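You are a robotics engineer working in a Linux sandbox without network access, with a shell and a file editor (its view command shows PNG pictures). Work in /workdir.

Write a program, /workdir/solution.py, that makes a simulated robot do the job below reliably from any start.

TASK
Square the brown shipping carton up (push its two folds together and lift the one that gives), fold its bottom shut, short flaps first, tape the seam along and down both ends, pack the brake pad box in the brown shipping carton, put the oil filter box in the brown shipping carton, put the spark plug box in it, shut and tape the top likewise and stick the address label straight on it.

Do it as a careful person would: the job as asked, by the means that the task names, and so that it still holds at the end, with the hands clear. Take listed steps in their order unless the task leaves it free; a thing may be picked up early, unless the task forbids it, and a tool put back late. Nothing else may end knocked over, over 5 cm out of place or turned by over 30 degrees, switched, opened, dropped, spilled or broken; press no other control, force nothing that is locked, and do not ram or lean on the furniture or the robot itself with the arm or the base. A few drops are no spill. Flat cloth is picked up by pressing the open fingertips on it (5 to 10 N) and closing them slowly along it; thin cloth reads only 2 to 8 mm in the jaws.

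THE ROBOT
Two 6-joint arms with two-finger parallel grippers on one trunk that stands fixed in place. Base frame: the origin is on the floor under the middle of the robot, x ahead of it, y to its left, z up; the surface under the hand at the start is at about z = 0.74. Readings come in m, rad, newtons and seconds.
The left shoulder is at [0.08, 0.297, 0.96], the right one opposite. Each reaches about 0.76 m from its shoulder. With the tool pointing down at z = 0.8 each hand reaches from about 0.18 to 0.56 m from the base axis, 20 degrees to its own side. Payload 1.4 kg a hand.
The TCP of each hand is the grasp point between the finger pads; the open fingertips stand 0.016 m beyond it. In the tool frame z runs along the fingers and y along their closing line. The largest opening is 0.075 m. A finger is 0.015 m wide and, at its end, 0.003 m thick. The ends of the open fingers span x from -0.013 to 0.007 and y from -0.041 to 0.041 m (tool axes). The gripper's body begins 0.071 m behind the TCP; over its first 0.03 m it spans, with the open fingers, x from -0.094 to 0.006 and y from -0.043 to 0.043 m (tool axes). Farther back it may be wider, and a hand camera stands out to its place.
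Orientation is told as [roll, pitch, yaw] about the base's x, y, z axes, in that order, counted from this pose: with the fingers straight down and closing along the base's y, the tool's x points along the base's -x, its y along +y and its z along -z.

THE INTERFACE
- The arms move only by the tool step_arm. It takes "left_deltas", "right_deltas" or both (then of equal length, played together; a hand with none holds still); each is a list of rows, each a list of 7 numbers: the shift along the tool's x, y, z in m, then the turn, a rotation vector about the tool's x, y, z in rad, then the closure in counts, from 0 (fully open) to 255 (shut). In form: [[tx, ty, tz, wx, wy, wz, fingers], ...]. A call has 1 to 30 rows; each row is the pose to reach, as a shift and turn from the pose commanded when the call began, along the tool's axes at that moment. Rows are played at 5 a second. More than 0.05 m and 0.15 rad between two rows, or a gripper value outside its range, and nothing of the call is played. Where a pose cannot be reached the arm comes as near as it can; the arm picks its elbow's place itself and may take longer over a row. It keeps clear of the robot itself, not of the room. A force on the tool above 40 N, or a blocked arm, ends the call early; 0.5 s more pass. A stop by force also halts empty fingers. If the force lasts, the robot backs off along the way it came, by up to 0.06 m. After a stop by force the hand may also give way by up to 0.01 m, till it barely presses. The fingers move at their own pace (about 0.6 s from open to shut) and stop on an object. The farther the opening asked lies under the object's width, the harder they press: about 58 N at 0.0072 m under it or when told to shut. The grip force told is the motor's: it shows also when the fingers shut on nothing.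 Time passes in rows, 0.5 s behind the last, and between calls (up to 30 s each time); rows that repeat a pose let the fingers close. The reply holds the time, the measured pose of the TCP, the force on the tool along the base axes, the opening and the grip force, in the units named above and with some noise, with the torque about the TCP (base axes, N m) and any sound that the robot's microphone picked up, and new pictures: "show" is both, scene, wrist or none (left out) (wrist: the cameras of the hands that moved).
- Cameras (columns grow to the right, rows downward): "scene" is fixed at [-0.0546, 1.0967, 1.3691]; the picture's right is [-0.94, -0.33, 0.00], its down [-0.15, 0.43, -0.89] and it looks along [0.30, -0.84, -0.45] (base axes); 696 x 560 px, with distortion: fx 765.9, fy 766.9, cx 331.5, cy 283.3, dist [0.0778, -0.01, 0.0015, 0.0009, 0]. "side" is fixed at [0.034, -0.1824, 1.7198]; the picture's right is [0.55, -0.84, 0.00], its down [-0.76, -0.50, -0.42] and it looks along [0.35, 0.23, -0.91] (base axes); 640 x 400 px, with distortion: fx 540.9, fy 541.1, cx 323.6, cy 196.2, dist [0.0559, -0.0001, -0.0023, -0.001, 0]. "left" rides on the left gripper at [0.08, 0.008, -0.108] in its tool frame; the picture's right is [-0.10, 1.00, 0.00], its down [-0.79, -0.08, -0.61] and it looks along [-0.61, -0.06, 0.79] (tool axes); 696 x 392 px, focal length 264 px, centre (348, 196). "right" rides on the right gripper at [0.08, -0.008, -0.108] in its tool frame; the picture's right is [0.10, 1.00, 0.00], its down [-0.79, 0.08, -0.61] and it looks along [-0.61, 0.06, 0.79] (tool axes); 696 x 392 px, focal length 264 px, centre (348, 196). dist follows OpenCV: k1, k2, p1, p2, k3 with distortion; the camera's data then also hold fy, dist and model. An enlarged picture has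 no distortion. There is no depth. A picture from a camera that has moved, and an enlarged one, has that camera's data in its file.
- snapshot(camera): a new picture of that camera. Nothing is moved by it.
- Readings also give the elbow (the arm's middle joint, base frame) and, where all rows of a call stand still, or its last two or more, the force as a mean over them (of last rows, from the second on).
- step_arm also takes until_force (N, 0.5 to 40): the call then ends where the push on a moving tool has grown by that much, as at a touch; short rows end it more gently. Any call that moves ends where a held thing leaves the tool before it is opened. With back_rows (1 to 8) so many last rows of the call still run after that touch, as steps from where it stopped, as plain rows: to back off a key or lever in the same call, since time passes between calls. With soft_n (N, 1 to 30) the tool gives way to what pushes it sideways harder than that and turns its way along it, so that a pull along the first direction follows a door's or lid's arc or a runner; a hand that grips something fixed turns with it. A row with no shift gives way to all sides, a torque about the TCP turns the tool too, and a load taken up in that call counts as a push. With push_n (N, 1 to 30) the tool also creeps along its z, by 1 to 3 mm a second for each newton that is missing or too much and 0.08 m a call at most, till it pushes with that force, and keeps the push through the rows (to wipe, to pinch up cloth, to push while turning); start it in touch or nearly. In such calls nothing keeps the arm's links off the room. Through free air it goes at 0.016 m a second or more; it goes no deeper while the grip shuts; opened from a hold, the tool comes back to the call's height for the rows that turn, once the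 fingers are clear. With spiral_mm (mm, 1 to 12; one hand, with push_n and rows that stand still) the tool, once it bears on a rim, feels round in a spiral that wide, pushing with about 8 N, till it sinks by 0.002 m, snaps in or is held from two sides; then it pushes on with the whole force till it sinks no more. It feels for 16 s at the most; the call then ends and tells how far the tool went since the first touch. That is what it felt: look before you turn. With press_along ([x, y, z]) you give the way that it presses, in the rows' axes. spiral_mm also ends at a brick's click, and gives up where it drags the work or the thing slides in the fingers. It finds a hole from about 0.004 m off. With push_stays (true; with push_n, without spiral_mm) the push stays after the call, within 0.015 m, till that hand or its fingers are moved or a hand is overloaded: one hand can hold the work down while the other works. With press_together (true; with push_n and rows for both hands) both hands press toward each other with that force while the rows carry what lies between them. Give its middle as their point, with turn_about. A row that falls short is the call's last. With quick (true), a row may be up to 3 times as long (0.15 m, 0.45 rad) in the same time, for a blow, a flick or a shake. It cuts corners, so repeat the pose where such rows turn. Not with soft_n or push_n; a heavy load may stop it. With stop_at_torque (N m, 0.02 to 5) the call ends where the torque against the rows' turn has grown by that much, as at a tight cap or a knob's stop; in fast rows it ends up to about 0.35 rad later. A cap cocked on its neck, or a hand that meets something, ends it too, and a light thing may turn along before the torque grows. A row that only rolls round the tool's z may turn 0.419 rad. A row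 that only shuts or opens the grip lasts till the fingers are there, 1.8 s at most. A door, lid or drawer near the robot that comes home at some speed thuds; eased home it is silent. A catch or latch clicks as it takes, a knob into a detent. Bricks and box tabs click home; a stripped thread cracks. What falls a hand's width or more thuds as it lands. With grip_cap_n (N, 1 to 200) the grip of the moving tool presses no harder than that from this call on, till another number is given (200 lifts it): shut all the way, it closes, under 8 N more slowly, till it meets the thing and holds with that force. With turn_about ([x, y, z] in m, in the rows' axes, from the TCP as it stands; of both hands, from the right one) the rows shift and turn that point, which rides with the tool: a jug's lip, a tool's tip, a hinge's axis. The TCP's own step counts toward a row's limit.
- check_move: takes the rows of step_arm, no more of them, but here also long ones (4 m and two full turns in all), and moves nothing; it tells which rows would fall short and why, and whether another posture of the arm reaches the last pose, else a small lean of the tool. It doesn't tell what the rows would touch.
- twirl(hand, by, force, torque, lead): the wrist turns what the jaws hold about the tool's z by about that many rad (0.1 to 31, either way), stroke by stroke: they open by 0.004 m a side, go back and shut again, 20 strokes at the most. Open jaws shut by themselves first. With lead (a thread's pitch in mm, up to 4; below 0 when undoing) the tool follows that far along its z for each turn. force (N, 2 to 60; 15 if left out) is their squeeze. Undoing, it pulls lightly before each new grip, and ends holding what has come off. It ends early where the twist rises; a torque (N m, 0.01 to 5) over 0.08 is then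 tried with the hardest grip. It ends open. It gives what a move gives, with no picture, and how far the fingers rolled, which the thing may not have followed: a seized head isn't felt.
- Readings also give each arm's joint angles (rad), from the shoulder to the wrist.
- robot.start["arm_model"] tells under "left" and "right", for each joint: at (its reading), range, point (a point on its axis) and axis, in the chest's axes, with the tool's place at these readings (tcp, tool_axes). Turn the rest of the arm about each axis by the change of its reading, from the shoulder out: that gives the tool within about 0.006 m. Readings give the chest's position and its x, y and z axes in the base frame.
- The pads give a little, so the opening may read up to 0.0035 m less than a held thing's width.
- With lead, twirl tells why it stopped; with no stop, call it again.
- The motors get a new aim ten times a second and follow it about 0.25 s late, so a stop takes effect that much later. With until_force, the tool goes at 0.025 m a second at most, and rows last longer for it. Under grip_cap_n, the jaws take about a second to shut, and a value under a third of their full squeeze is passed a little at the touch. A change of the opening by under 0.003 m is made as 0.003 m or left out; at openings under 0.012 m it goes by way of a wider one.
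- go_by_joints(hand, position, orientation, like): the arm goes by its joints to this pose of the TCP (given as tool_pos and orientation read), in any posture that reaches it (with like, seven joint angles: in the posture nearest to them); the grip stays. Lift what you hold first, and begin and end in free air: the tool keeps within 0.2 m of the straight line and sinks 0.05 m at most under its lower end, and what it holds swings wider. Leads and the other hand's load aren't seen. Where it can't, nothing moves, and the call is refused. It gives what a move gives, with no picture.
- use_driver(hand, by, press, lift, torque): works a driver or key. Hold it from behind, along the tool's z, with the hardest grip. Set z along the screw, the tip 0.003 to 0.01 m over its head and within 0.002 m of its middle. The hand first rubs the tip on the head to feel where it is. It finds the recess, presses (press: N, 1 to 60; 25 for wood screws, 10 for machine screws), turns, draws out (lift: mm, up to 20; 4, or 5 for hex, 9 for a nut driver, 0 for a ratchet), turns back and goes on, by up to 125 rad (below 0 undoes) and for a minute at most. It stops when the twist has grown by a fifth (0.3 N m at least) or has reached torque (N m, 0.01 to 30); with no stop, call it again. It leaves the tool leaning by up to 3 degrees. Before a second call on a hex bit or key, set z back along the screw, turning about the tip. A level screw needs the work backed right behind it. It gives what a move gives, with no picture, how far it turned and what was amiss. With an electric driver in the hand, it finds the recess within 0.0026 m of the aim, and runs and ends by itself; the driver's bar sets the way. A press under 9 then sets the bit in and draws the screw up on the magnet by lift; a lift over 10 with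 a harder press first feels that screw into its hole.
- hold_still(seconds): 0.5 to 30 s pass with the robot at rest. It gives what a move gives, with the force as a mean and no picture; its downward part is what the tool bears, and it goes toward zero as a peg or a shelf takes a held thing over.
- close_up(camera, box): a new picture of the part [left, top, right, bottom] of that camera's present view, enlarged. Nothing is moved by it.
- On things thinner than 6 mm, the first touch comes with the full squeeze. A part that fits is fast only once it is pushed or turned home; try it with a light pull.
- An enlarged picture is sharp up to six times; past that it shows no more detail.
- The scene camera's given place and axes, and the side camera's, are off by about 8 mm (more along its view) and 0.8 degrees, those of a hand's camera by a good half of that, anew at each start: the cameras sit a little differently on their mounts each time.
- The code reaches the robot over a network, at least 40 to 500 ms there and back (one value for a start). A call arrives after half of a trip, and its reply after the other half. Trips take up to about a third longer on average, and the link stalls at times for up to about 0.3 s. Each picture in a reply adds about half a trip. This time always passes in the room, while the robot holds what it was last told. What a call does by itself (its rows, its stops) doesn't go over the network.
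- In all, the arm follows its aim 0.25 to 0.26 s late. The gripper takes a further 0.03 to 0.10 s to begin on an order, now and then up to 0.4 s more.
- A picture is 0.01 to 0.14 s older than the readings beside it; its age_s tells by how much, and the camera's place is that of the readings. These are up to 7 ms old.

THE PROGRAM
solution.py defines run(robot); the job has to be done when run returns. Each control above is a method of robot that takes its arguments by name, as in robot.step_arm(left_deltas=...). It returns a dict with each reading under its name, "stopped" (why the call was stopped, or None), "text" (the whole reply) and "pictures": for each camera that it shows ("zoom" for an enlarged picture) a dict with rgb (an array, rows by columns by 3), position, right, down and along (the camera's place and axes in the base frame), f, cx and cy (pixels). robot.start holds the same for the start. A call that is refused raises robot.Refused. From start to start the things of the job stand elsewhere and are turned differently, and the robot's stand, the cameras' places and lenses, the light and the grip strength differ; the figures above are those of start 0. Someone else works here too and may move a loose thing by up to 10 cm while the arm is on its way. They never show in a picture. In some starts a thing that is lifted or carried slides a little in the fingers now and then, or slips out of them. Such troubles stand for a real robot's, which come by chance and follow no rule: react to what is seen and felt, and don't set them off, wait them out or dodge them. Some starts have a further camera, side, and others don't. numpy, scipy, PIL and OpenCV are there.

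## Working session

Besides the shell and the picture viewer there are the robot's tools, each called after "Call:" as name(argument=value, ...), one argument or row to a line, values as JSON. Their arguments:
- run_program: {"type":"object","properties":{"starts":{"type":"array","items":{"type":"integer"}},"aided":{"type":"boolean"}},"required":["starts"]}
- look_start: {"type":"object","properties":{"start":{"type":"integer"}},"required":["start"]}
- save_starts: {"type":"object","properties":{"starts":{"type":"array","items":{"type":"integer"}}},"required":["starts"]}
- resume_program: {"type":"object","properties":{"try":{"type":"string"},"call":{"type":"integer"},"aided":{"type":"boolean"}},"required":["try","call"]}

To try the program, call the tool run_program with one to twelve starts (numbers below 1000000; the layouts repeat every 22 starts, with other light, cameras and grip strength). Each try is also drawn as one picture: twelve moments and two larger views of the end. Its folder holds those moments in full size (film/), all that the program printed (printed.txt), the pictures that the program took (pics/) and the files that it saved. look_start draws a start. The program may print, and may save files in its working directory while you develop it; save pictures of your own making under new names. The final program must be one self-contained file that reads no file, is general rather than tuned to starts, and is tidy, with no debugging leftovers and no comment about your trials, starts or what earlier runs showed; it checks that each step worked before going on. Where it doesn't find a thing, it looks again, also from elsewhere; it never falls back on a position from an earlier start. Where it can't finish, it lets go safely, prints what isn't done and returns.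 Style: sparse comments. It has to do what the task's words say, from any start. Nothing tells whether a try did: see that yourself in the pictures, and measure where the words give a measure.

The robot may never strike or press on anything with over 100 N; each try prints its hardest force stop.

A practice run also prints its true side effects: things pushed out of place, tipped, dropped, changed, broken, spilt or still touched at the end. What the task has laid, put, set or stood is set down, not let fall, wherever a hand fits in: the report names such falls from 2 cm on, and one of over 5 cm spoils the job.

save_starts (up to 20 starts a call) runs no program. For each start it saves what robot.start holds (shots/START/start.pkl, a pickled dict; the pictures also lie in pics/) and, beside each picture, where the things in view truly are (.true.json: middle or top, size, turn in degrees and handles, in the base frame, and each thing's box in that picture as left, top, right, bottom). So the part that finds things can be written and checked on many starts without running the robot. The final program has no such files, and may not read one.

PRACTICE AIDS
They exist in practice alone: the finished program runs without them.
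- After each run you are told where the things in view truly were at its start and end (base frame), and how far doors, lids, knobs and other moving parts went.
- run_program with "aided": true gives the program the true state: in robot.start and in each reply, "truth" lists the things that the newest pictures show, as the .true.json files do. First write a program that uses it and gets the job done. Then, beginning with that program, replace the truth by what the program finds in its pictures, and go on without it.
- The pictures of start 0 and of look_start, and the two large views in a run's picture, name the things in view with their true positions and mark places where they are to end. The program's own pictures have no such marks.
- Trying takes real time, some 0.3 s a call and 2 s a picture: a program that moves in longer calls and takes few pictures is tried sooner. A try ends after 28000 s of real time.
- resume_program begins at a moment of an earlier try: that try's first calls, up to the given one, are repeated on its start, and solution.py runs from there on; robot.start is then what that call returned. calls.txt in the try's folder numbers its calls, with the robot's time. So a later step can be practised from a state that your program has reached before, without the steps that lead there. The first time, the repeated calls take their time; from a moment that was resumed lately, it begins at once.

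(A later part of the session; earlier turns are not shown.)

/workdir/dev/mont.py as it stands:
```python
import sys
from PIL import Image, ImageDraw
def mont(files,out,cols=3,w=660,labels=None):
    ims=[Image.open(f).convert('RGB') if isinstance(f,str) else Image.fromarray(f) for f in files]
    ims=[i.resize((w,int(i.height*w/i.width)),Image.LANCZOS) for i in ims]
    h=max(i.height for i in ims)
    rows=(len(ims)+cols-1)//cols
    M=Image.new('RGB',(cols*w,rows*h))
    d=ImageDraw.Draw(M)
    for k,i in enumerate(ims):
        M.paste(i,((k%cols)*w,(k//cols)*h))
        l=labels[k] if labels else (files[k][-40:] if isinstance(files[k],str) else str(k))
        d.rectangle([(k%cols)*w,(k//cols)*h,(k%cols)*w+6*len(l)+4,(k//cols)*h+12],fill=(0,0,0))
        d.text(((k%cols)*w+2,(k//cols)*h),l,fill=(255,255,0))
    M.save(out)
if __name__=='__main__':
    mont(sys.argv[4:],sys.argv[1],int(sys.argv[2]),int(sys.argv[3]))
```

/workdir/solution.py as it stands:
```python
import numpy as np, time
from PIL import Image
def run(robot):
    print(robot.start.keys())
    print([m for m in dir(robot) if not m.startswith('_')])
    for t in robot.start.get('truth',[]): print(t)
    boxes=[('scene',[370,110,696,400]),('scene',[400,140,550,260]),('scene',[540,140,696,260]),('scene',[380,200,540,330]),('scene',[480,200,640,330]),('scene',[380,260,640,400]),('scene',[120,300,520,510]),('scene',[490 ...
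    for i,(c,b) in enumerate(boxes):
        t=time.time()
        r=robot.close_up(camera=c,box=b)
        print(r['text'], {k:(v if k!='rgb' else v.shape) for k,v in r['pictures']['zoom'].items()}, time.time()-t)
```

View /workdir/tmp/a.png

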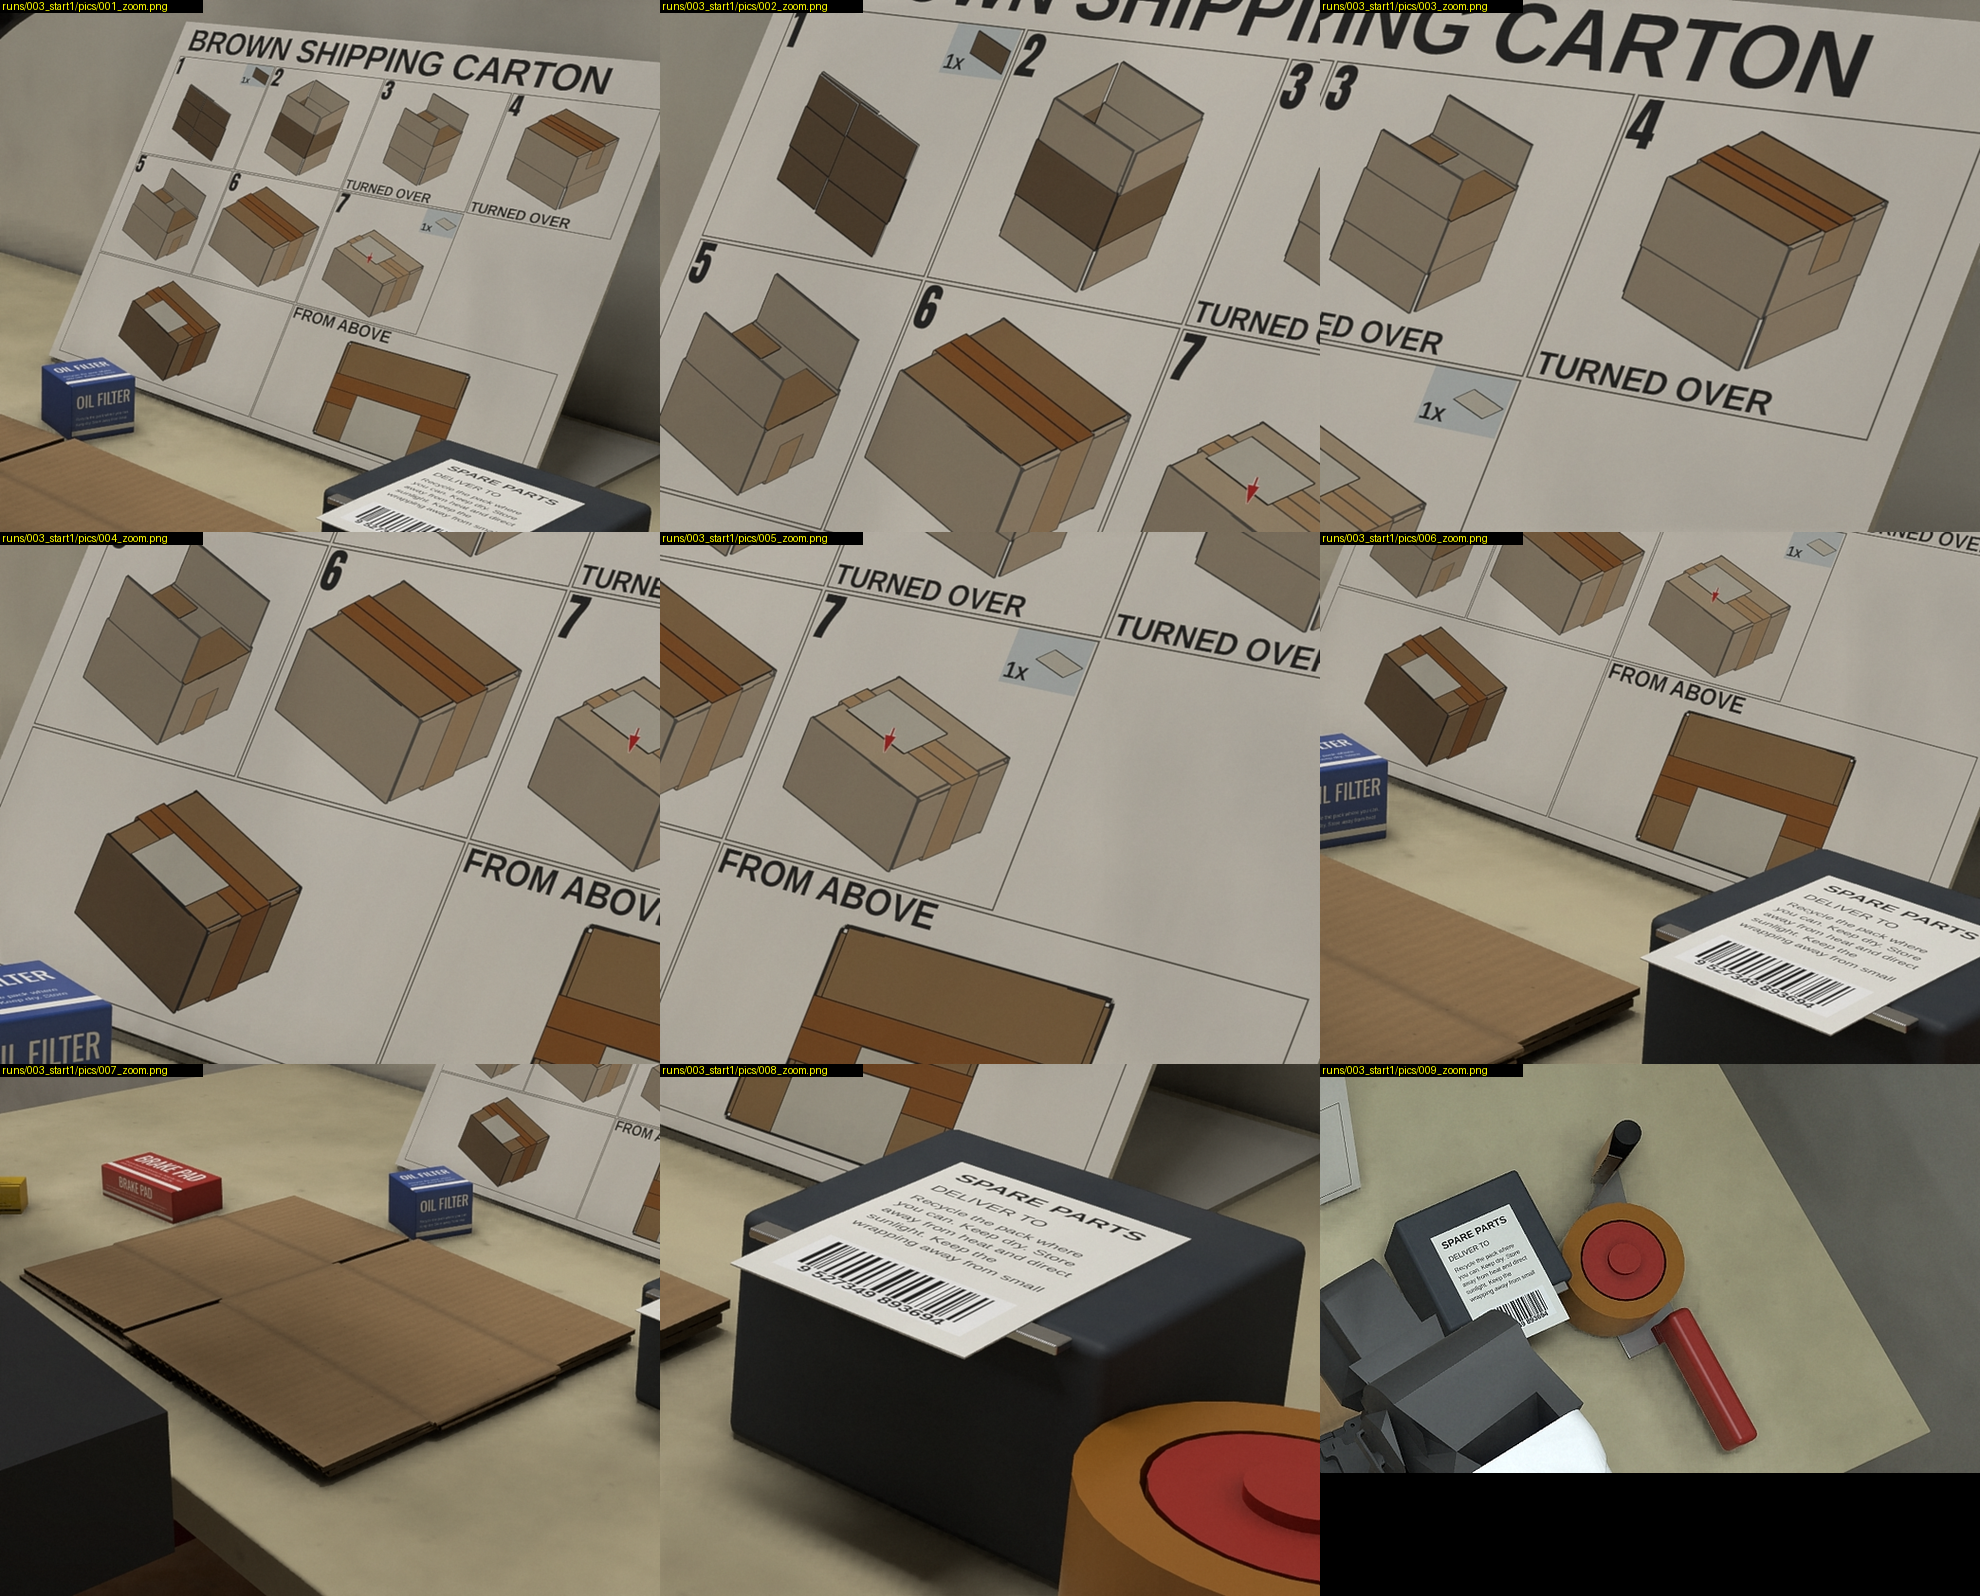

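```bash
cd /workdir; cat > dev/k0.py <<'E'
import pickle, numpy as np
from scipy.spatial.transform import Rotation as Ro
np.set_printoptions(precision=4,suppress=True,linewidth=200)
def zero(m,q0):
    P=[np.array(p) for p in m['point']];A=[np.array(a,float) for a in m['axis']]
    tcp=np.array(m['tcp']);R=np.array(m['tool_axes']).T
    for i in range(6,-1,-1):
        if i==2: continue
        r=Ro.from_rotvec(A[i]/np.linalg.norm(A[i])*(q0[i]-m['at'][i])).as_matrix()
        for j in range(i+1,7):
            P[j]=P[i]+r@(P[j]-P[i]);A[j]=r@A[j]
        tcp=P[i]+r@(tcp-P[i]);R=r@R
    return np.array(P),np.array(A),tcp,R
for side in ['left','right']:
    out=[]
    for s in range(22):
        d=pickle.load(open(f'shots/{s}/start.pkl','rb'))
        out.append(zero(d['arm_model'][side],[0,0,0,np.pi/2,np.pi/2,np.pi/2,0]))
    for k in range(4):
        a=np.array([o[k] for o in out]);print(side,k);print(a.mean(0),'sd',a.std(0).max())
for s in range(6):
    d=pickle.load(open(f'shots/{s}/start.pkl','rb'))
    for side in ['left','right']:
        m=d['arm_model'][side];print(np.array(m['at'])-d[side+'_joint angles'],np.array(m['tcp'])+d['chest position']-d[side+'_tool_pos'], m['range']==d['arm_model']['left']['range'])
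E
python3 dev/k0.py
```

```text
left 0
[[ 0.06    0.3    -0.0409]
 [ 0.08    0.3    -0.    ]
 [ 0.08    0.3    -0.    ]
 [ 0.08    0.3     0.264 ]
 [ 0.325   0.3     0.324 ]
 [ 0.3645  0.3     0.25  ]
 [ 0.325   0.3     0.2147]] sd 4.474267184125877e-05
left 1
[[ 0.  0. -1.]
 [ 0.  1.  0.]
 [ 0.  0.  0.]
 [ 0.  1.  0.]
 [ 0.  1. -0.]
 [ 1. -0. -0.]
 [-0.  0.  1.]] sd 0.00013036619056834437
left 2
[0.281  0.3    0.0837] sd 4.032911876867429e-05
left 3
[[-1.  0.  0.]
 [ 0.  1. -0.]
 [-0. -0. -1.]] sd 0.00013036619056834822
right 0
[[ 0.06   -0.3    -0.0409]
 [ 0.08   -0.3    -0.    ]
 [ 0.08   -0.3    -0.    ]
 [ 0.08   -0.3     0.264 ]
 [ 0.325  -0.3     0.324 ]
 [ 0.3645 -0.3     0.25  ]
 [ 0.325  -0.3     0.2147]] sd 4.1906150823666044e-05
right 1
[[ 0.  0.  1.]
 [ 0.  1.  0.]
 [ 0.  0.  0.]
 [ 0.  1.  0.]
 [ 0.  1.  0.]
 [-1.  0.  0.]
 [ 0.  0. -1.]] sd 9.810309733252551e-05
right 2
[ 0.281  -0.3     0.0837] sd 3.3224782708240193e-05
right 3
[[-1.  0.  0.]
 [ 0.  1.  0.]
 [-0. -0. -1.]] sd 9.36328473714512e-05
[ 0.0001 -0.0002  0.     -0.0002  0.0005  0.0003 -0.0003] [ 0.0001 -0.0001  0.0001] True
[-0.0006  0.0006  0.     -0.0002  0.0006  0.0008  0.0004] [ 0.0001 -0.0001  0.0003] True
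[ 0.0005 -0.0004  0.     -0.0009  0.0006 -0.0007  0.0006] [0.     0.0003 0.0001] True
[ 0.0011 -0.0005  0.     -0.0011  0.0001 -0.0008  0.    ] [0.0002 0.     0.    ] True
[ 0.0001  0.0006  0.     -0.001   0.0002 -0.0012  0.    ] [-0.0001  0.      0.0001] True
[ 0.0003 -0.0009  0.     -0.0001  0.0009 -0.0011  0.0004] [-0.0001 -0.0001 -0.0002] True
[ 0.0003  0.0012  0.      0.0008  0.0006  0.0005 -0.0004] [0.0002 0.     0.    ] True
[-0.001   0.0001  0.     -0.0007  0.0003 -0.0002  0.0003] [0.0001 0.     0.0001] True
[-0.0004 -0.0002  0.     -0.0004 -0.0007 -0.0007  0.0001] [-0.0003  0.     -0.0003] True
[-0.0007 -0.0005  0.      0.001   0.0001 -0.0006 -0.0009] [-0.0002  0.0003  0.0002] True
[-0.0006  0.0001  0.      0.0006  0.0003 -0.0001  0.0006] [-0.0001  0.     -0.    ] True
[ 0.0005  0.0002  0.      0.0009 -0.0011  0.0008  0.0004] [-0.0001  0.     -0.0001] True
```

```bash
cd /workdir; cat > dev/kin.py <<'E'
import math

import cv2
import numpy as np
from scipy import ndimage
from scipy.optimize import least_squares
from scipy.spatial.transform import Rotation

UP = np.array([0.0, 0.0, 1.0])
DOWN_POSE = np.diag([-1.0, 1.0, -1.0])
SIDES = ("left", "right")
rad = math.radians
deg = math.degrees


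def vec(*a):
    return np.array(a, float)


def unit(v):
    v = np.asarray(v, float)
    return v / (np.linalg.norm(v) + 1e-12)


def rot(v):
    return Rotation.from_rotvec(np.asarray(v, float)).as_matrix()


def rotvec(R):
    return Rotation.from_matrix(R).as_rotvec()


def rx(a):
    c, s = math.cos(a), math.sin(a)
    return np.array([[1, 0, 0], [0, c, -s], [0, s, c]])


def ry(a):
    c, s = math.cos(a), math.sin(a)
    return np.array([[c, 0, s], [0, 1, 0], [-s, 0, c]])


def rz(a):
    c, s = math.cos(a), math.sin(a)
    return np.array([[c, -s, 0], [s, c, 0], [0, 0, 1]])


def wrap(a, period=2 * math.pi):
    return (a + period / 2) % period - period / 2


def pose(p=(0, 0, 0), R=None):
    T = np.eye(4)
    T[:3, 3] = p
    if R is not None:
        T[:3, :3] = R
    return T


def inv(T):
    return pose(-T[:3, :3].T @ T[:3, 3], T[:3, :3].T)


def apply(T, p):
    return np.asarray(p, float) @ T[:3, :3].T + T[:3, 3]


def shifted(T, d):
    return pose(T[:3, 3] + d, T[:3, :3])


def turned(T, point, turn):
    R = rot(turn)
    return pose(point + R @ (T[:3, 3] - point), R @ T[:3, :3])


def blend(A, B, t):
    return pose(A[:3, 3] + t * (B[:3, 3] - A[:3, 3]), rot(t * rotvec(B[:3, :3] @ A[:3, :3].T)) @ A[:3, :3])


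def gap(A, B):
    return np.linalg.norm(A[:3, 3] - B[:3, 3]), np.linalg.norm(rotvec(B[:3, :3] @ A[:3, :3].T))


def axes(z, x=None, y=None):
    z = unit(z)
    if y is None:
        y = np.cross(z, x)
    y = unit(y - z * np.dot(y, z))
    return np.column_stack([np.cross(y, z), y, z])


def down(yaw=0.0, pitch=0.0):
    """Fingers down, turned by yaw; a positive pitch lifts them away from the camera's side."""
    return rz(yaw) @ ry(-pitch) @ DOWN_POSE


BASE = {"left": vec(0.06, 0.3, 0.96), "right": vec(0.06, -0.3, 0.96)}
UPPER, FORE, FORE_BEND = 0.264, math.hypot(0.245, 0.06), math.atan2(0.06, 0.245)
WRIST, HAND, OFFSET = 0.074, 0.1663, 0.044
LOW = vec(-2.583, -1.536, 0.035, -1.536, 0.035, -2.059)
HIGH = vec(3.019, 2.059, 3.054, 1.536, 3.107, 2.059)


def joint_signs(side):
    return -1.0 if side == "left" else 1.0


def links(side, q):
    """Shoulder, elbow, wrist and hand points, and the tool's pose, for six joint angles."""
    s = joint_signs(side)
    R = rz(s * q[0])
    shoulder = BASE[side] + R @ vec(0.02, 0, 0)
    R = R @ ry(q[1])
    elbow = shoulder + R @ vec(0, 0, UPPER)
    R = R @ ry(q[2] - math.pi / 2)
    wrist = elbow + R @ vec(0.245, 0, 0.06)
    R = R @ ry(q[3] - math.pi / 2)
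    cross = wrist + R @ vec(0, 0, -WRIST)
    R = R @ rx(-s * (q[4] - math.pi / 2)) @ rz(-s * q[5])
    return shoulder, elbow, wrist, cross, pose(cross + R @ vec(-OFFSET, 0, -HAND), R @ DOWN_POSE)


def solve(side, T):
    """Joint angles for a tool pose, and how far (rad) they stay inside the arm's limits."""
    s = joint_signs(side)
    R = T[:3, :3]
    c = T[:3, 3] - OFFSET * R[:, 0] - HAND * R[:, 2] - BASE[side]
    yaw = math.atan2(c[1], c[0])
    M = rz(-yaw) @ R @ DOWN_POSE
    pitch = math.atan2(M[0, 2], M[2, 2])
    roll = -math.asin(max(-1.0, min(1.0, M[1, 2])))
    spin = math.atan2(M[1, 0], M[1, 1])
    r = math.hypot(c[0], c[1]) - 0.02 + WRIST * math.sin(pitch)
    h = c[2] + WRIST * math.cos(pitch)
    d = math.hypot(r, h)
    cosine = (d * d - UPPER ** 2 - FORE ** 2) / (2 * UPPER * FORE)
    bend = math.acos(max(-1.0, min(1.0, cosine)))
    lean = math.atan2(r, h) - math.atan2(FORE * math.sin(bend), UPPER + FORE * math.cos(bend))
    elbow = bend + FORE_BEND
    q = vec(s * yaw, lean, elbow, wrap(pitch - lean - elbow + math.pi), math.pi / 2 - s * roll, -s * spin)
    slack = min((q - LOW).min(), (HIGH - q).min(), (UPPER + FORE - d) * 12)
    return q, slack
E
cat > dev/k1.py <<'E'
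import pickle,sys
sys.path.insert(0,'dev')
from kin import *
np.set_printoptions(precision=4,suppress=True,linewidth=200)
for s in range(4):
    d=pickle.load(open(f'shots/{s}/start.pkl','rb'))
    for side in SIDES:
        q=np.delete(d['arm_model'][side]['at'],2)
        T=links(side,q)[-1]
        R=Rotation.from_euler('xyz',d[side+'_orientation']).as_matrix()@DOWN_POSE
        print(T[:3,3]-d[side+'_tool_pos'],rotvec(R@T[:3,:3].T),solve(side,T)[0]-q)
rng=np.random.default_rng(0);bad=0
for i in range(2000):
    q=rng.uniform([-1.5,0,0.4,-1.5,.1,-2],[1.5,1.5,2.5,1.5,3,2])
    for side in SIDES:
        L=links(side,q)
        if (L[3]-BASE[side])@rz(joint_signs(side)*q[0])[:,0]<0.01: continue
        bad+=np.abs(solve(side,L[-1])[0]-q).max()>1e-6
print(bad)
E
python3 dev/k1.py
```

```text
[-0.  0. -0.] [ 0.0007 -0.0002 -0.0005] [-0.  0.  0. -0.  0. -0.]
[0.     0.     0.0002] [-0.0007  0.0011 -0.    ] [-0.  0.  0. -0.  0. -0.]
[-0.0001  0.0002  0.0001] [ 0.0009  0.001  -0.0001] [ 0. -0. -0.  0.  0.  0.]
[ 0.0001 -0.0001 -0.    ] [-0.0003 -0.0006 -0.0011] [ 0. -0.  0. -0.  0.  0.]
[-0.      0.0002  0.0001] [-0.0005 -0.001   0.    ] [ 0.  0.  0. -0.  0.  0.]
[-0.      0.0001 -0.0002] [0.0002 0.0007 0.0001] [ 0. -0.  0.  0.  0.  0.]
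[ 0.0001  0.     -0.    ] [-0.0014 -0.0005 -0.0003] [-0.  0. -0.  0.  0. -0.]
[-0.      0.      0.0002] [ 0.0005  0.0008 -0.0008] [ 0.  0.  0. -0.  0. -0.]
0
```

```bash
cd /workdir; cat > dev/core0.py <<'E'

import pickle, time
np.set_printoptions(precision=4, suppress=True, linewidth=200)
LOG = []
class Bot:
    def __init__(self, robot):
        self.robot = robot
        self.n = 0
        self.pose, self.force, self.width, self.q = {}, {}, {}, {}
        self.take(robot.start)
        self.cmd = {s: self.pose[s].copy() for s in SIDES}
        self.grip = {s: 0 for s in SIDES}
    def take(self, r):
        self.last = r
        for s in SIDES:
            if s + "_tool_pos" in r:
                R = Rotation.from_euler("xyz", r[s + "_orientation"]).as_matrix() @ DOWN_POSE
                self.pose[s] = pose(r[s + "_tool_pos"], R)
                self.force[s] = vec(*r[s + "_wrist_force"])
                self.width[s] = r[s + "_grip_width"]
                self.q[s] = np.delete(r[s + "_joint angles"], 2)
        if r.get('truth'): self.truth = {t['name'].replace('brown shipping carton ',''): t for t in r['truth']}
        return r
    def call(self, name, **kw):
        t=time.time()
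        r = getattr(self.robot, name)(**kw)
        self.n += 1
        self.take(r)
        LOG.append(dict(n=self.n,name=name,kw=kw,r={k:v for k,v in r.items() if k!='pictures'},real=time.time()-t,pics=list(r.get('pictures') or {})))
        return r
    def save(self):
        pickle.dump(LOG,open('log.pkl','wb'))
    def jump(self, side, T):
        e = Rotation.from_matrix(T[:3, :3] @ DOWN_POSE).as_euler("xyz")
        q = solve(side, T)[0]
        r = self.call("go_by_joints", hand=side, position=T[:3, 3].tolist(), orientation=e.tolist(), like=np.insert(q, 2, 0).tolist())
        self.cmd[side] = T.copy()
        return r
    def move(self, left=None, right=None, grip=None, speed=0.04, spin=0.13, hold=0, **kw):
        paths = {s: (p if isinstance(p, list) else [p]) for s, p in zip(SIDES, (left, right)) if p is not None}
        self.grip.update(grip or {})
        rows = {s: [] for s in paths}
        prev = {s: self.cmd[s] for s in paths}
        for k in range(max(len(p) for p in paths.values())):
            nxt = {s: paths[s][min(k, len(paths[s]) - 1)] for s in paths}
            n = max(max(gap(prev[s], nxt[s])[0] / speed, gap(prev[s], nxt[s])[1] / spin) for s in paths)
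            n = max(1, math.ceil(n - 1e-6))
            for s in paths:
                rows[s] += [blend(prev[s], nxt[s], (i + 1) / n) for i in range(n)]
            prev = nxt
        for s in paths: rows[s] += [rows[s][-1]] * hold
        total = len(next(iter(rows.values())))
        for a in range(0, total, 30):
            args = dict(kw)
            for s in paths:
                B = inv(self.cmd[s])
                args[s + "_deltas"] = [[*(B @ T)[:3, 3], *rotvec((B @ T)[:3, :3]), int(self.grip[s])] for T in rows[s][a:a + 30]]
                args[s + "_deltas"] = [[float(x) for x in r] for r in args[s + "_deltas"]]
            if a+30<total: args.pop('show',None)
            r = self.call("step_arm", **args)
            for s in paths:
                self.cmd[s] = self.pose[s].copy() if r["stopped"] else rows[s][a:a + 30][-1]
            if r["stopped"]: break
        return r
    def err(self,s):
        return self.pose[s][:3,3]-self.cmd[s][:3,3], np.degrees(rotvec(self.pose[s][:3,:3]@self.cmd[s][:3,:3].T))
E
cat > dev/b0.sh <<'E'
#!/bin/sh
cd /workdir; cat dev/kin.py dev/core0.py $1 > solution.py; python3 -c "import ast;ast.parse(open('solution.py').read())"
E
chmod +x dev/b0.sh
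cat > dev/e1.py <<'E'
def run(robot):
    b=Bot(robot)
    g=b.truth['red tape gun']; c=vec(*g['centre'])
    r=b.jump('right',pose(c+vec(-0.03,0,0.17),down(0,rad(25))))
    print(r['text']); print(b.err('right'),LOG[-1]['real'])
    def zoom(cam,pt,size):
        p=b.call('snapshot',camera=cam)['pictures'][cam]
        d=pt-p['position'];z=d@p['along'];u=p['cx']+p['f']*(d@p['right'])/z;v=p['cy']+p['f']*(d@p['down'])/z
        w=size*p['f']/z
        h=w*p['rgb'].shape[0]/p['rgb'].shape[1]
        print(u,v,w)
        try: b.call('close_up',camera=cam,box=[int(max(0,u-w)),int(max(0,v-h)),int(min(p['rgb'].shape[1],u+w)),int(min(p['rgb'].shape[0],v+h))])
        except robot.Refused as e: print(e)
    tip=c+vec(0.11,0,0)
    zoom('right',c,0.25)
    for (d,yaw,pitch) in [((0.13,0,0.15),0,0),((0.12,0.08,0.13),-60,10),((0.12,-0.09,0.10),60,20),((0.14,-0.12,0.06),90,25)]:
        T=pose(c+vec(*d),down(rad(yaw),rad(pitch)))
        print(solve('right',T))
        r=b.move(right=T)
        print(r['text'] if yaw==0 else r['stopped']); print(b.err('right'),LOG[-1]['real'],r['clock'])
        zoom('right',tip,0.12)
    for cam in ['scene','side']:
        zoom(cam,tip,0.1)
        zoom(cam,b.pose['left'][:3,3]+vec(0,0,0.1),0.2)
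    b.save()
E
dev/b0.sh dev/e1.py
```

```text
(no output)
```

Call:
run_program(
  starts=[0],
  aided=true,
)

```text
start 0: the program ran to its end; ended at 14 s after 23 calls; force stops 0; side effects: none; picture: runs/004_start0/film.png
truly, at the start (base frame, m): brown shipping carton middle [0.347, 0.117, 0.742], turned -102.0 degrees; brake pad box middle [0.38, 0.292, 0.754], turned 161.0 degrees; brown shipping carton inside top [0.303, 0.127, 0.818], turned -102.0 degrees; oil filter box middle [0.512, 0.064, 0.761], turned 162.0 degrees; spark plug box middle [0.313, 0.41, 0.752], turned -6.0 degrees; address label middle [0.369, -0.284, 0.815], turned -101.0 degrees; label feeder middle [0.395, -0.289, 0.777], turned -101.0 degrees; brown shipping carton left bottom flap middle [0.27, 0.165, 0.748], turned to 0.0 degrees (shut 90.0, open 0.0); red tape gun middle [0.435, -0.469, 0.769], turned 1.0 degrees; brown shipping carton left wall middle [0.353, 0.147, 0.748], turned to 2.0 degrees (shut 90.0, open 0.0); brown shipping carton front bottom flap middle [0.26, 0.136, 0.742], turned to 0.0 degrees (shut 90.0, open 0.0); brown shipping carton left top flap middle [0.436, 0.129, 0.748], turned to 0.0 degrees (shut 90.0, open 0.0); brown shipping carton front top flap middle [0.434, 0.099, 0.742], turned to 0.0 degrees (shut 90.0, open 0.0); brown shipping carton back bottom flap middle [0.228, -0.01, 0.751], turned to 0.0 degrees (shut 90.0, open 0.0); brown shipping carton back wall middle [0.315, -0.029, 0.751], turned to 178.0 degrees (shut 90.0, open 0.0); brown shipping carton right top flap middle [0.392, -0.077, 0.744], turned to -0.0 degrees (shut 90.0, open 0.0)
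truly, at the end (base frame, m): brown shipping carton middle [0.347, 0.117, 0.742], turned -102.0 degrees; brake pad box middle [0.38, 0.292, 0.754], turned 161.0 degrees; brown shipping carton inside top [0.303, 0.127, 0.818], turned -102.0 degrees; oil filter box middle [0.512, 0.064, 0.761], turned 162.0 degrees; spark plug box middle [0.313, 0.41, 0.752], turned -6.0 degrees; address label middle [0.369, -0.284, 0.815], turned -101.0 degrees; red tape gun middle [0.435, -0.469, 0.769], turned 1.0 degrees; brown shipping carton left bottom flap middle [0.27, 0.165, 0.748], turned to 0.0 degrees (shut 90.0, open 0.0); brown shipping carton left wall middle [0.353, 0.147, 0.748], turned to 2.0 degrees (shut 90.0, open 0.0); brown shipping carton front bottom flap middle [0.26, 0.136, 0.742], turned to 0.0 degrees (shut 90.0, open 0.0); label feeder middle [0.395, -0.289, 0.777], turned -101.0 degrees; brown shipping carton left top flap middle [0.436, 0.129, 0.748], turned to 0.0 degrees (shut 90.0, open 0.0); brown shipping carton front top flap middle [0.434, 0.099, 0.742], turned to 0.0 degrees (shut 90.0, open 0.0); brown shipping carton back bottom flap middle [0.228, -0.01, 0.751], turned to 0.0 degrees (shut 90.0, open 0.0); brown shipping carton back wall middle [0.315, -0.029, 0.751], turned to 178.0 degrees (shut 90.0, open 0.0); brown shipping carton right bottom flap middle [0.226, -0.04, 0.744], turned to -0.0 degrees (shut 90.0, open 0.0)
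truly, parts that move: brown shipping carton left bottom flap turns from 90 (shut) to 0 (open) degrees: 0 at the start, 0 to 0 on the way, 0 at the end; brown shipping carton left wall turns from 90 (shut) to 0 (open) degrees: 2 at the start, 2 to 2 on the way, 2 at the end; brown shipping carton front bottom flap turns from 90 (shut) to 0 (open) degrees: 0 at the start, 0 to 0 on the way, 0 at the end; brown shipping carton left top flap turns from 90 (shut) to 0 (open) degrees: 0 at the start, 0 to 0 on the way, 0 at the end; brown shipping carton front top flap turns from 90 (shut) to 0 (open) degrees: 0 at the start, 0 to 0 on the way, 0 at the end; brown shipping carton back bottom flap turns from 90 (shut) to 0 (open) degrees: 0 at the start, 0 to 0 on the way, 0 at the end; brown shipping carton back wall turns from 90 (shut) to 0 (open) degrees: 178 at the start, 178 to 178 on the way, 178 at the end; brown shipping carton right top flap turns from 90 (shut) to 0 (open) degrees: -0 at the start, -0 to -0 on the way, -0 at the end
ght_joint angles: [-0.494, 0.22, 0.0, 1.73, 0.834, 1.401, -0.429]
right_elbow: [0.1281, -0.337, 1.2178]
chest position: [0.0001, -0.0001, 0.9601]
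chest axes: [[1.0, 0.0, 0.0], [0.0, 1.0, 0.0], [0.0, 0.0, 1.0]]
(array([-0.0108,  0.0005,  0.0037]), array([-0.0639,  2.4843, -1.9366])) 1.2009575366973877
354.4694064295324 45.21212309559303 267.7362100938113
(array([-0.2986,  1.2257,  0.2402,  1.6757,  1.5708, -0.2986]), -0.87500026145146)
clock: 2.9
left_tool_pos: [0.2946, 0.2659, 0.9967]
left_orientation: [0.011, -0.002, -0.004]
left_wrist_force: [-0.6, 0.4, 0.3]
left_wrist_torque: [0.03, 0.02, 0.0]
left_grip_width: 0.075
left_gripper_force: 0.1
left_joint angles: [0.129, 0.033, 0.0, 1.726, 1.382, 1.581, 0.126]
left_elbow: [0.088, 0.2959, 1.2242]
right_tool_pos: [0.5208, -0.4698, 0.9277]
right_orientation: [-0.005, -0.187, 0.01]
right_wrist_force: [-6.1, 2.3, -0.8]
right_wrist_torque: [0.01, -0.1, 0.02]
right_grip_width: 0.075
right_gripper_force: 0.0
right_joint angles: [-0.342, 1.075, 0.0, 0.387, 1.503, 1.511, -0.347]
right_elbow: [0.2982, -0.3848, 1.0859]
right hand out of reach, approached as far as the arm can: row 4 (row 4: joint 4 at its end (1 is at the shoulder); short by 0.021 m and 0.052 rad)
right joints allow a turn about the tool's z of: [2.443, -1.745]
chest position: [0.0001, -0.0001, 0.9601]
chest axes: [[1.0, 0.0, 0.0], [0.0, 1.0, 0.0], [0.0, 0.0, 1.0]]
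(array([-0.0442, -0.0008,  0.0087]), array([ -0.2321, -10.7156,   0.5445])) 1.892928123474121 2.9
346.33636563848376 96.01269195101942 120.2888116591264
(array([-0.1994,  1.2075,  0.2402,  1.5777,  1.7014,  0.8401]), np.float64(-0.04174991736472))
None
(array([-0.056 , -0.0006, -0.0059]), array([ 1.1737, -5.8985,  1.9157])) 2.891509771347046 5.7
326.19325541155024 157.50608650432278 112.67291733089
(array([-0.5099,  1.2914,  0.2402,  1.605 ,  1.2218, -1.5562]), -0.519904469038079)
None
(array([-0.0462, -0.0023,  0.0138]), array([-1.4128, -8.8047, -2.    ])) 4.706707954406738 10.2
372.8769779146029 147.7955844463306 115.59132749675241
(array([-0.5551,  1.3903,  0.2402,  1.7521,  1.2034, -2.1709]), -1.1687986132048445)
None
(array([-0.0549,  0.0167,  0.0398]), array([ -3.3336,  -8.5313, -18.7772])) 1.3342688083648682 11.8
363.8061714943503 162.46869348303892 115.4119149937381
313.87617176867053 187.6376974326631 43.35489101843288
289.46516473743543 148.59374638244836 165.43858916977956
612.0718494604985 282.64304550204713 55.43076374799767
159.2578019909812 83.20587425293631 142.23210370274424
```

```bash
cd /workdir; python3 dev/mont.py tmp/a.png 3 660 runs/004_start0/pics/*zoom*.png; head -22 runs/004_start0/printed.txt | tail -14
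```

```text
left_elbow: [0.088, 0.2959, 1.2242]
right_tool_pos: [0.3942, -0.4685, 0.9427]
right_orientation: [-0.002, -0.393, -0.033]
right_wrist_force: [0.8, -0.8, 1.8]
right_wrist_torque: [0.0, 0.13, -0.05]
right_grip_width: 0.075
right_gripper_force: 0.0
right_joint angles: [-0.494, 0.22, 0.0, 1.73, 0.834, 1.401, -0.429]
right_elbow: [0.1281, -0.337, 1.2178]
chest position: [0.0001, -0.0001, 0.9601]
chest axes: [[1.0, 0.0, 0.0], [0.0, 1.0, 0.0], [0.0, 0.0, 1.0]]
(array([-0.0108,  0.0005,  0.0037]), array([-0.0639,  2.4843, -1.9366])) 1.2009575366973877
354.4694064295324 45.21212309559303 267.7362100938113
(array([-0.2986,  1.2257,  0.2402,  1.6757,  1.5708, -0.2986]), -0.87500026145146)
```

View /workdir/tmp/a.png

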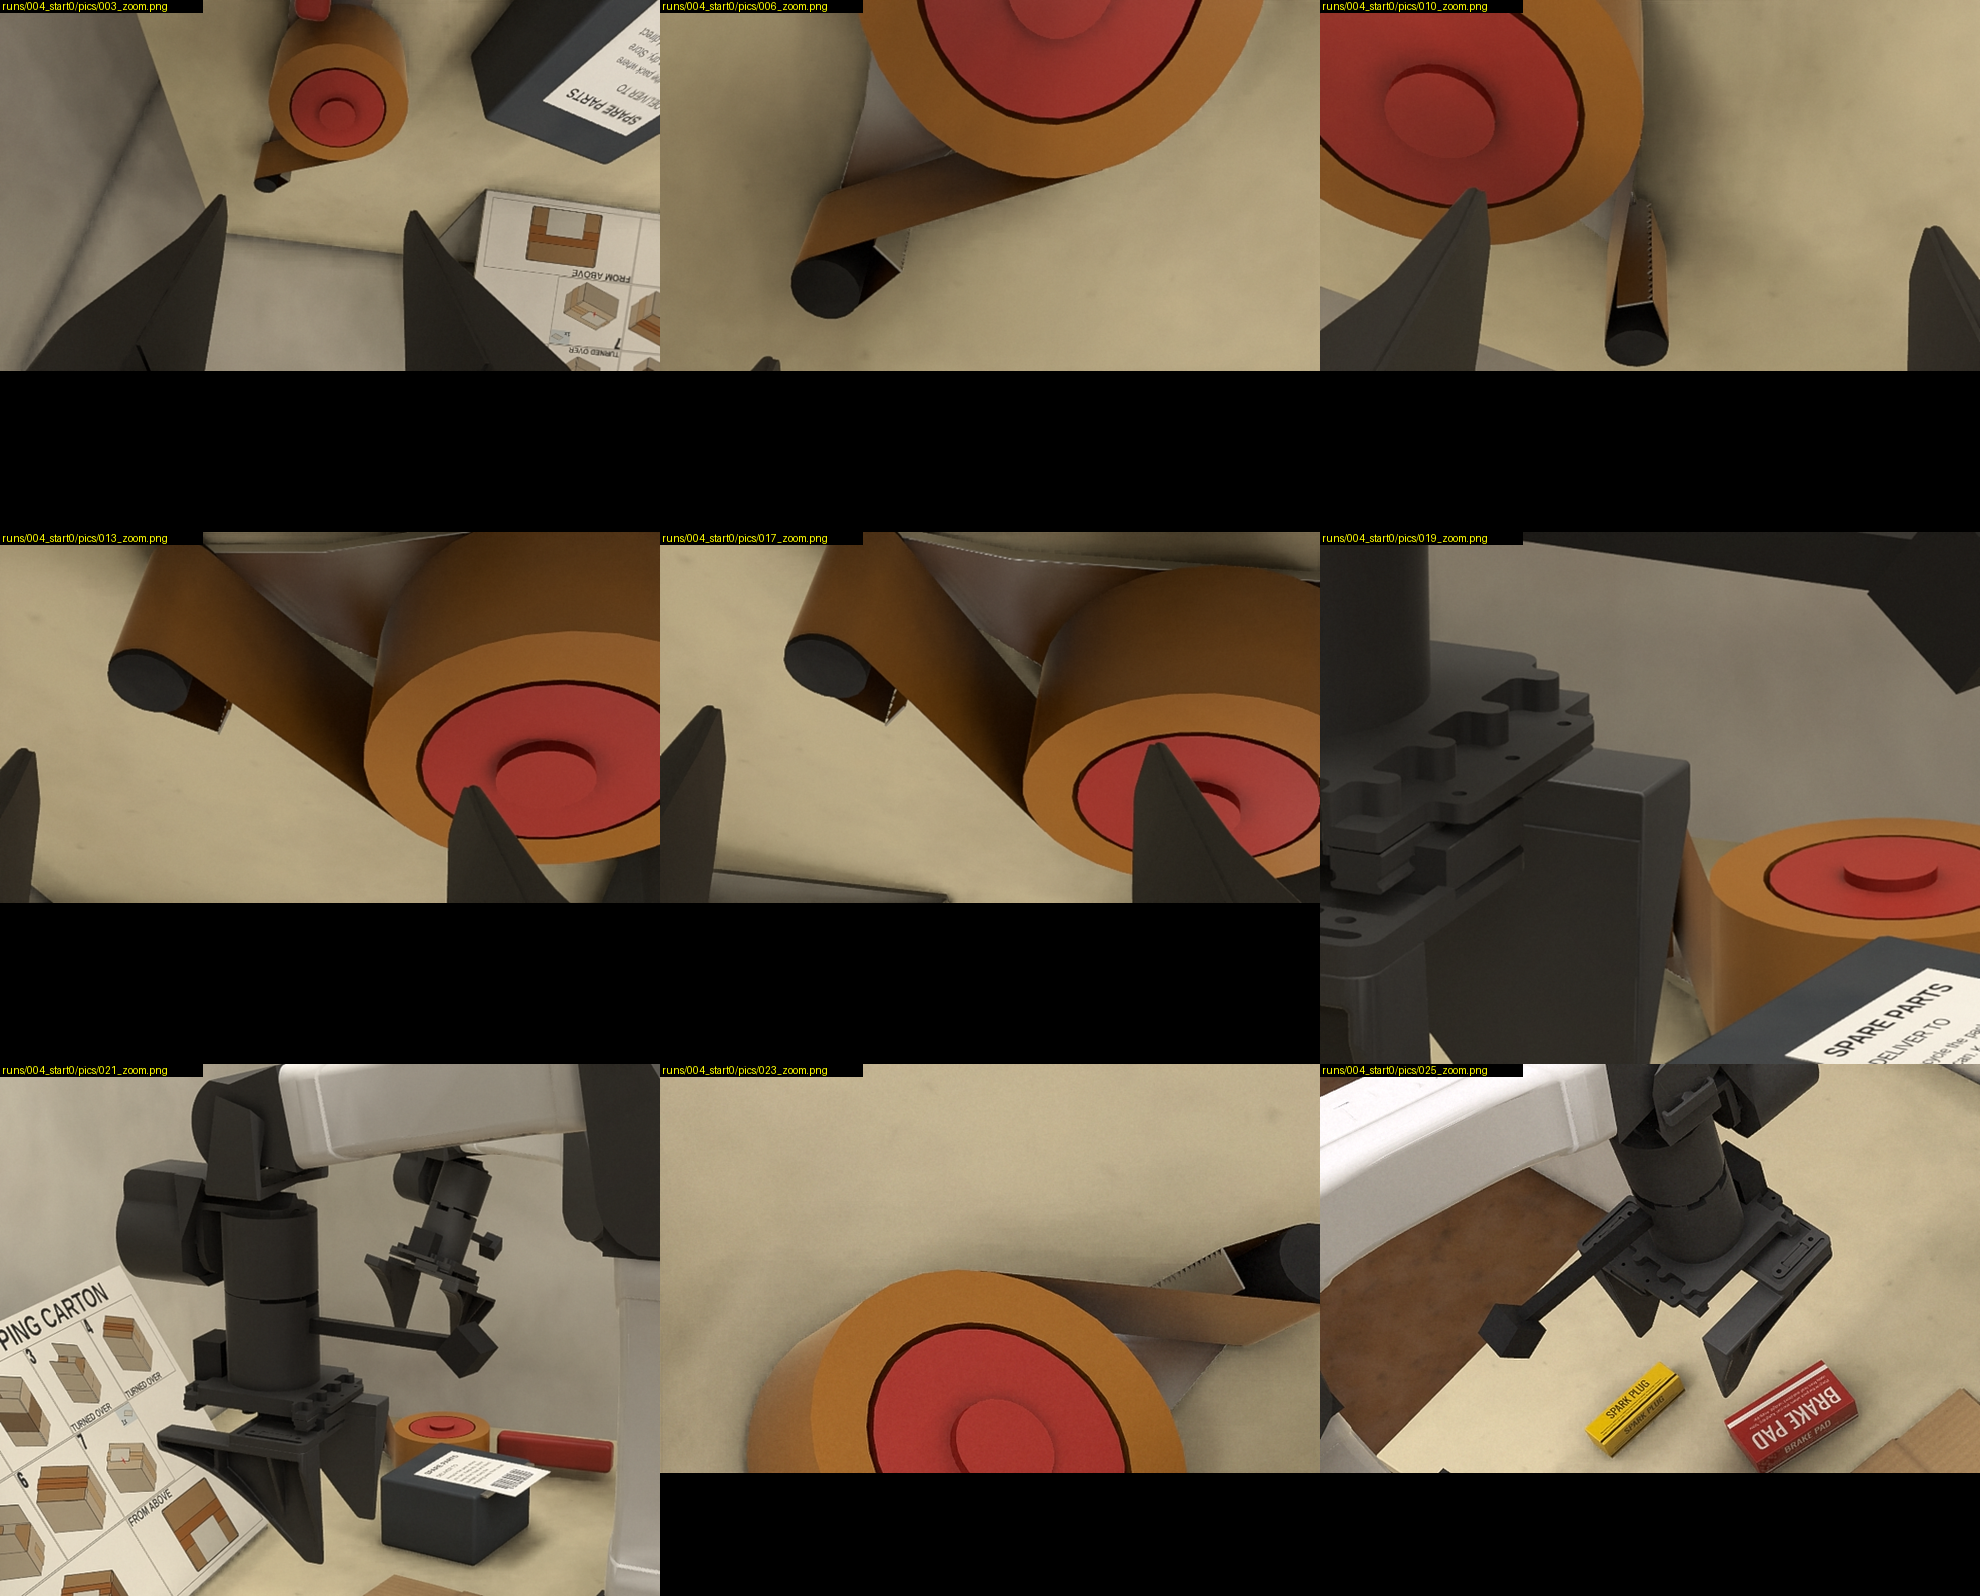

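```bash
cd /workdir; cat > dev/dv.py <<'E'
import json,os,pickle,sys,glob
sys.path.insert(0,'/workdir/dev')
from kin import *
from PIL import Image
from mont import mont
np.set_printoptions(precision=4,suppress=True,linewidth=200)
def start(s): return pickle.load(open(f'/workdir/shots/{s}/start.pkl','rb'))
def truth(s):
    T={}
    for p in glob.glob(f'/workdir/shots/{s}/pics/*.true.json'):
        for t in json.load(open(p))['things']: T[t['name'].replace('brown shipping carton ','')]=t
    return T
def load(path):
    d=json.load(open(path[:-4]+'.json'))
    d={k:(np.array(v) if isinstance(v,list) else v) for k,v in d.items()}
    d['rgb']=np.array(Image.open(path).convert('RGB'));return d
def proj(p,X):
    d=np.asarray(X,float)-p['position'];z=d@p['along'];x=d@p['right']/z;y=d@p['down']/z
    if 'dist' in p:
        k1,k2,p1,p2,k3=p['dist'];r=x*x+y*y;f=1+k1*r+k2*r*r+k3*r**3
        x,y=x*f+2*p1*x*y+p2*(r+2*x*x),y*f+p1*(r+2*y*y)+2*p2*x*y
    return np.stack([p['cx']+p['f']*x,p['cy']+p.get('fy',p['f'])*y],-1),z
def ortho(p,z=0.74,x=(0.1,1.0),y=(-0.85,0.75),res=0.002):
    X,Y=np.meshgrid(np.arange(x[1],x[0],-res),np.arange(y[1],y[0],-res),indexing='ij')
    uv,d=proj(p,np.stack([X,Y,np.full_like(X,z)],-1));uv[d<0.02]=-5
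    return cv2.remap(p['rgb'],uv[...,0].astype('f4'),uv[...,1].astype('f4'),cv2.INTER_LINEAR)
E
cat > dev/g1.py <<'E'
from dv import *
acc={}
for s in range(22):
    T=truth(s)
    if 'brown shipping carton' not in T: continue
    c=vec(*T['brown shipping carton']['centre']);i=vec(*T['inside']['top'])
    ys=[]
    for n,t in T.items():
        if 'pivot' in t and 'back wall' in n:
            d=vec(*t['pivot'])-c; ys.append(math.atan2(d[1],d[0]))
    if not ys: continue
    yaw=ys[0]+math.pi/2
    R=rz(yaw)
    for n,t in T.items():
        if 'pivot' in t:
            for k in ['centre','pivot','axis']: acc.setdefault((n,k),[]).append((vec(*t[k])-(c if k!='axis' else 0))@R)
            if 'handles' in t: acc.setdefault((n,'h'),[]).append((vec(*t['handles'][0])-c)@R)
    acc.setdefault(('inside',''),[]).append((i-c)@R)
for k in sorted(acc): print(k,len(acc[k]),np.mean(acc[k],0))
ims=[]
for s in range(22):
    d=start(s)['pictures'];c=max(['scene','side'],key=lambda c:-d[c]['along'][2])
    im=ortho(d[c],res=0.0033)
    for x in np.arange(0.2,1,0.1): cv2.line(im,(0,int((1-x)/0.0033)),(8,int((1-x)/0.0033)),(0,255,255))
    for side in SIDES:
        u=(0.75-BASE[side][1])/0.0033;v=(1-0.06)/0.0033
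        cv2.circle(im,(int(u),int(v)),int(0.53/0.0033),(0,255,0))
    ims.append(im)
mont(ims,'tmp/a.png',4,485)
E
python3 dev/g1.py
```

```text
('back bottom flap', 'axis') 20 [ 0.001  -0.9999  0.    ]
('back bottom flap', 'centre') 20 [-0.0889 -0.1499  0.009 ]
('back bottom flap', 'h') 20 [-0.1188 -0.1839  0.009 ]
('back bottom flap', 'pivot') 20 [-0.0506 -0.1499  0.009 ]
('back top flap', 'axis') 19 [-0.0009  0.9998  0.    ]
('back top flap', 'centre') 19 [ 0.0888 -0.15    0.009 ]
('back top flap', 'h') 19 [ 0.1187 -0.1499  0.009 ]
('back top flap', 'pivot') 19 [ 0.0506 -0.15    0.009 ]
('back wall', 'axis') 20 [-0.9999 -0.001   0.    ]
('back wall', 'centre') 20 [-0.0001 -0.1498  0.009 ]
('back wall', 'pivot') 20 [ 0.    -0.255  0.007]
('front bottom flap', 'axis') 20 [-0.001   0.9999  0.    ]
('front bottom flap', 'centre') 20 [-0.0888 -0.0001  0.    ]
('front bottom flap', 'h') 20 [-0.1187  0.034   0.    ]
('front bottom flap', 'pivot') 20 [-0.0507 -0.0001  0.    ]
('front top flap', 'axis') 18 [ 0.0008 -0.9999  0.    ]
('front top flap', 'centre') 18 [0.0888 0.     0.    ]
('front top flap', 'h') 18 [ 0.1186 -0.0001  0.    ]
('front top flap', 'pivot') 18 [ 0.0507 -0.0002  0.    ]
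('inside', '') 20 [-0.0446 -0.0001  0.076 ]
('left bottom flap', 'axis') 20 [ 0.001  -0.9999  0.03  ]
('left bottom flap', 'centre') 20 [-0.0848  0.0301  0.006 ]
('left bottom flap', 'h') 20 [-0.1147  0.0061  0.007 ]
('left bottom flap', 'pivot') 20 [-0.0467  0.03    0.006 ]
('left top flap', 'axis') 20 [-0.001   0.9999 -0.03  ]
('left top flap', 'centre') 20 [0.0848 0.03   0.006 ]
('left top flap', 'h') 20 [0.1146 0.03   0.006 ]
('left top flap', 'pivot') 20 [0.0468 0.0301 0.006 ]
('left wall', 'axis') 20 [-0.9999 -0.001   0.    ]
('left wall', 'centre') 20 [-0.0001  0.03    0.006 ]
('left wall', 'pivot') 20 [-0.     -0.0449  0.007 ]
('right bottom flap', 'axis') 11 [-0.0007  0.9997 -0.03  ]
('right bottom flap', 'centre') 11 [-0.085  -0.1803  0.002 ]
('right bottom flap', 'h') 11 [-0.1149 -0.1563  0.002 ]
('right bottom flap', 'pivot') 11 [-0.0469 -0.1801  0.002 ]
('right top flap', 'axis') 4 [ 0.0025 -1.0007  0.03  ]
('right top flap', 'centre') 4 [ 0.0853 -0.1801  0.002 ]
('right top flap', 'h') 4 [ 0.1147 -0.1802  0.002 ]
('right top flap', 'pivot') 4 [ 0.0467 -0.1802  0.002 ]
('right wall', 'axis') 7 [-1.0003 -0.0003  0.    ]
('right wall', 'centre') 7 [ 0.     -0.1805  0.002 ]
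('right wall', 'pivot') 7 [-0.0001 -0.1053  0.001 ]
```

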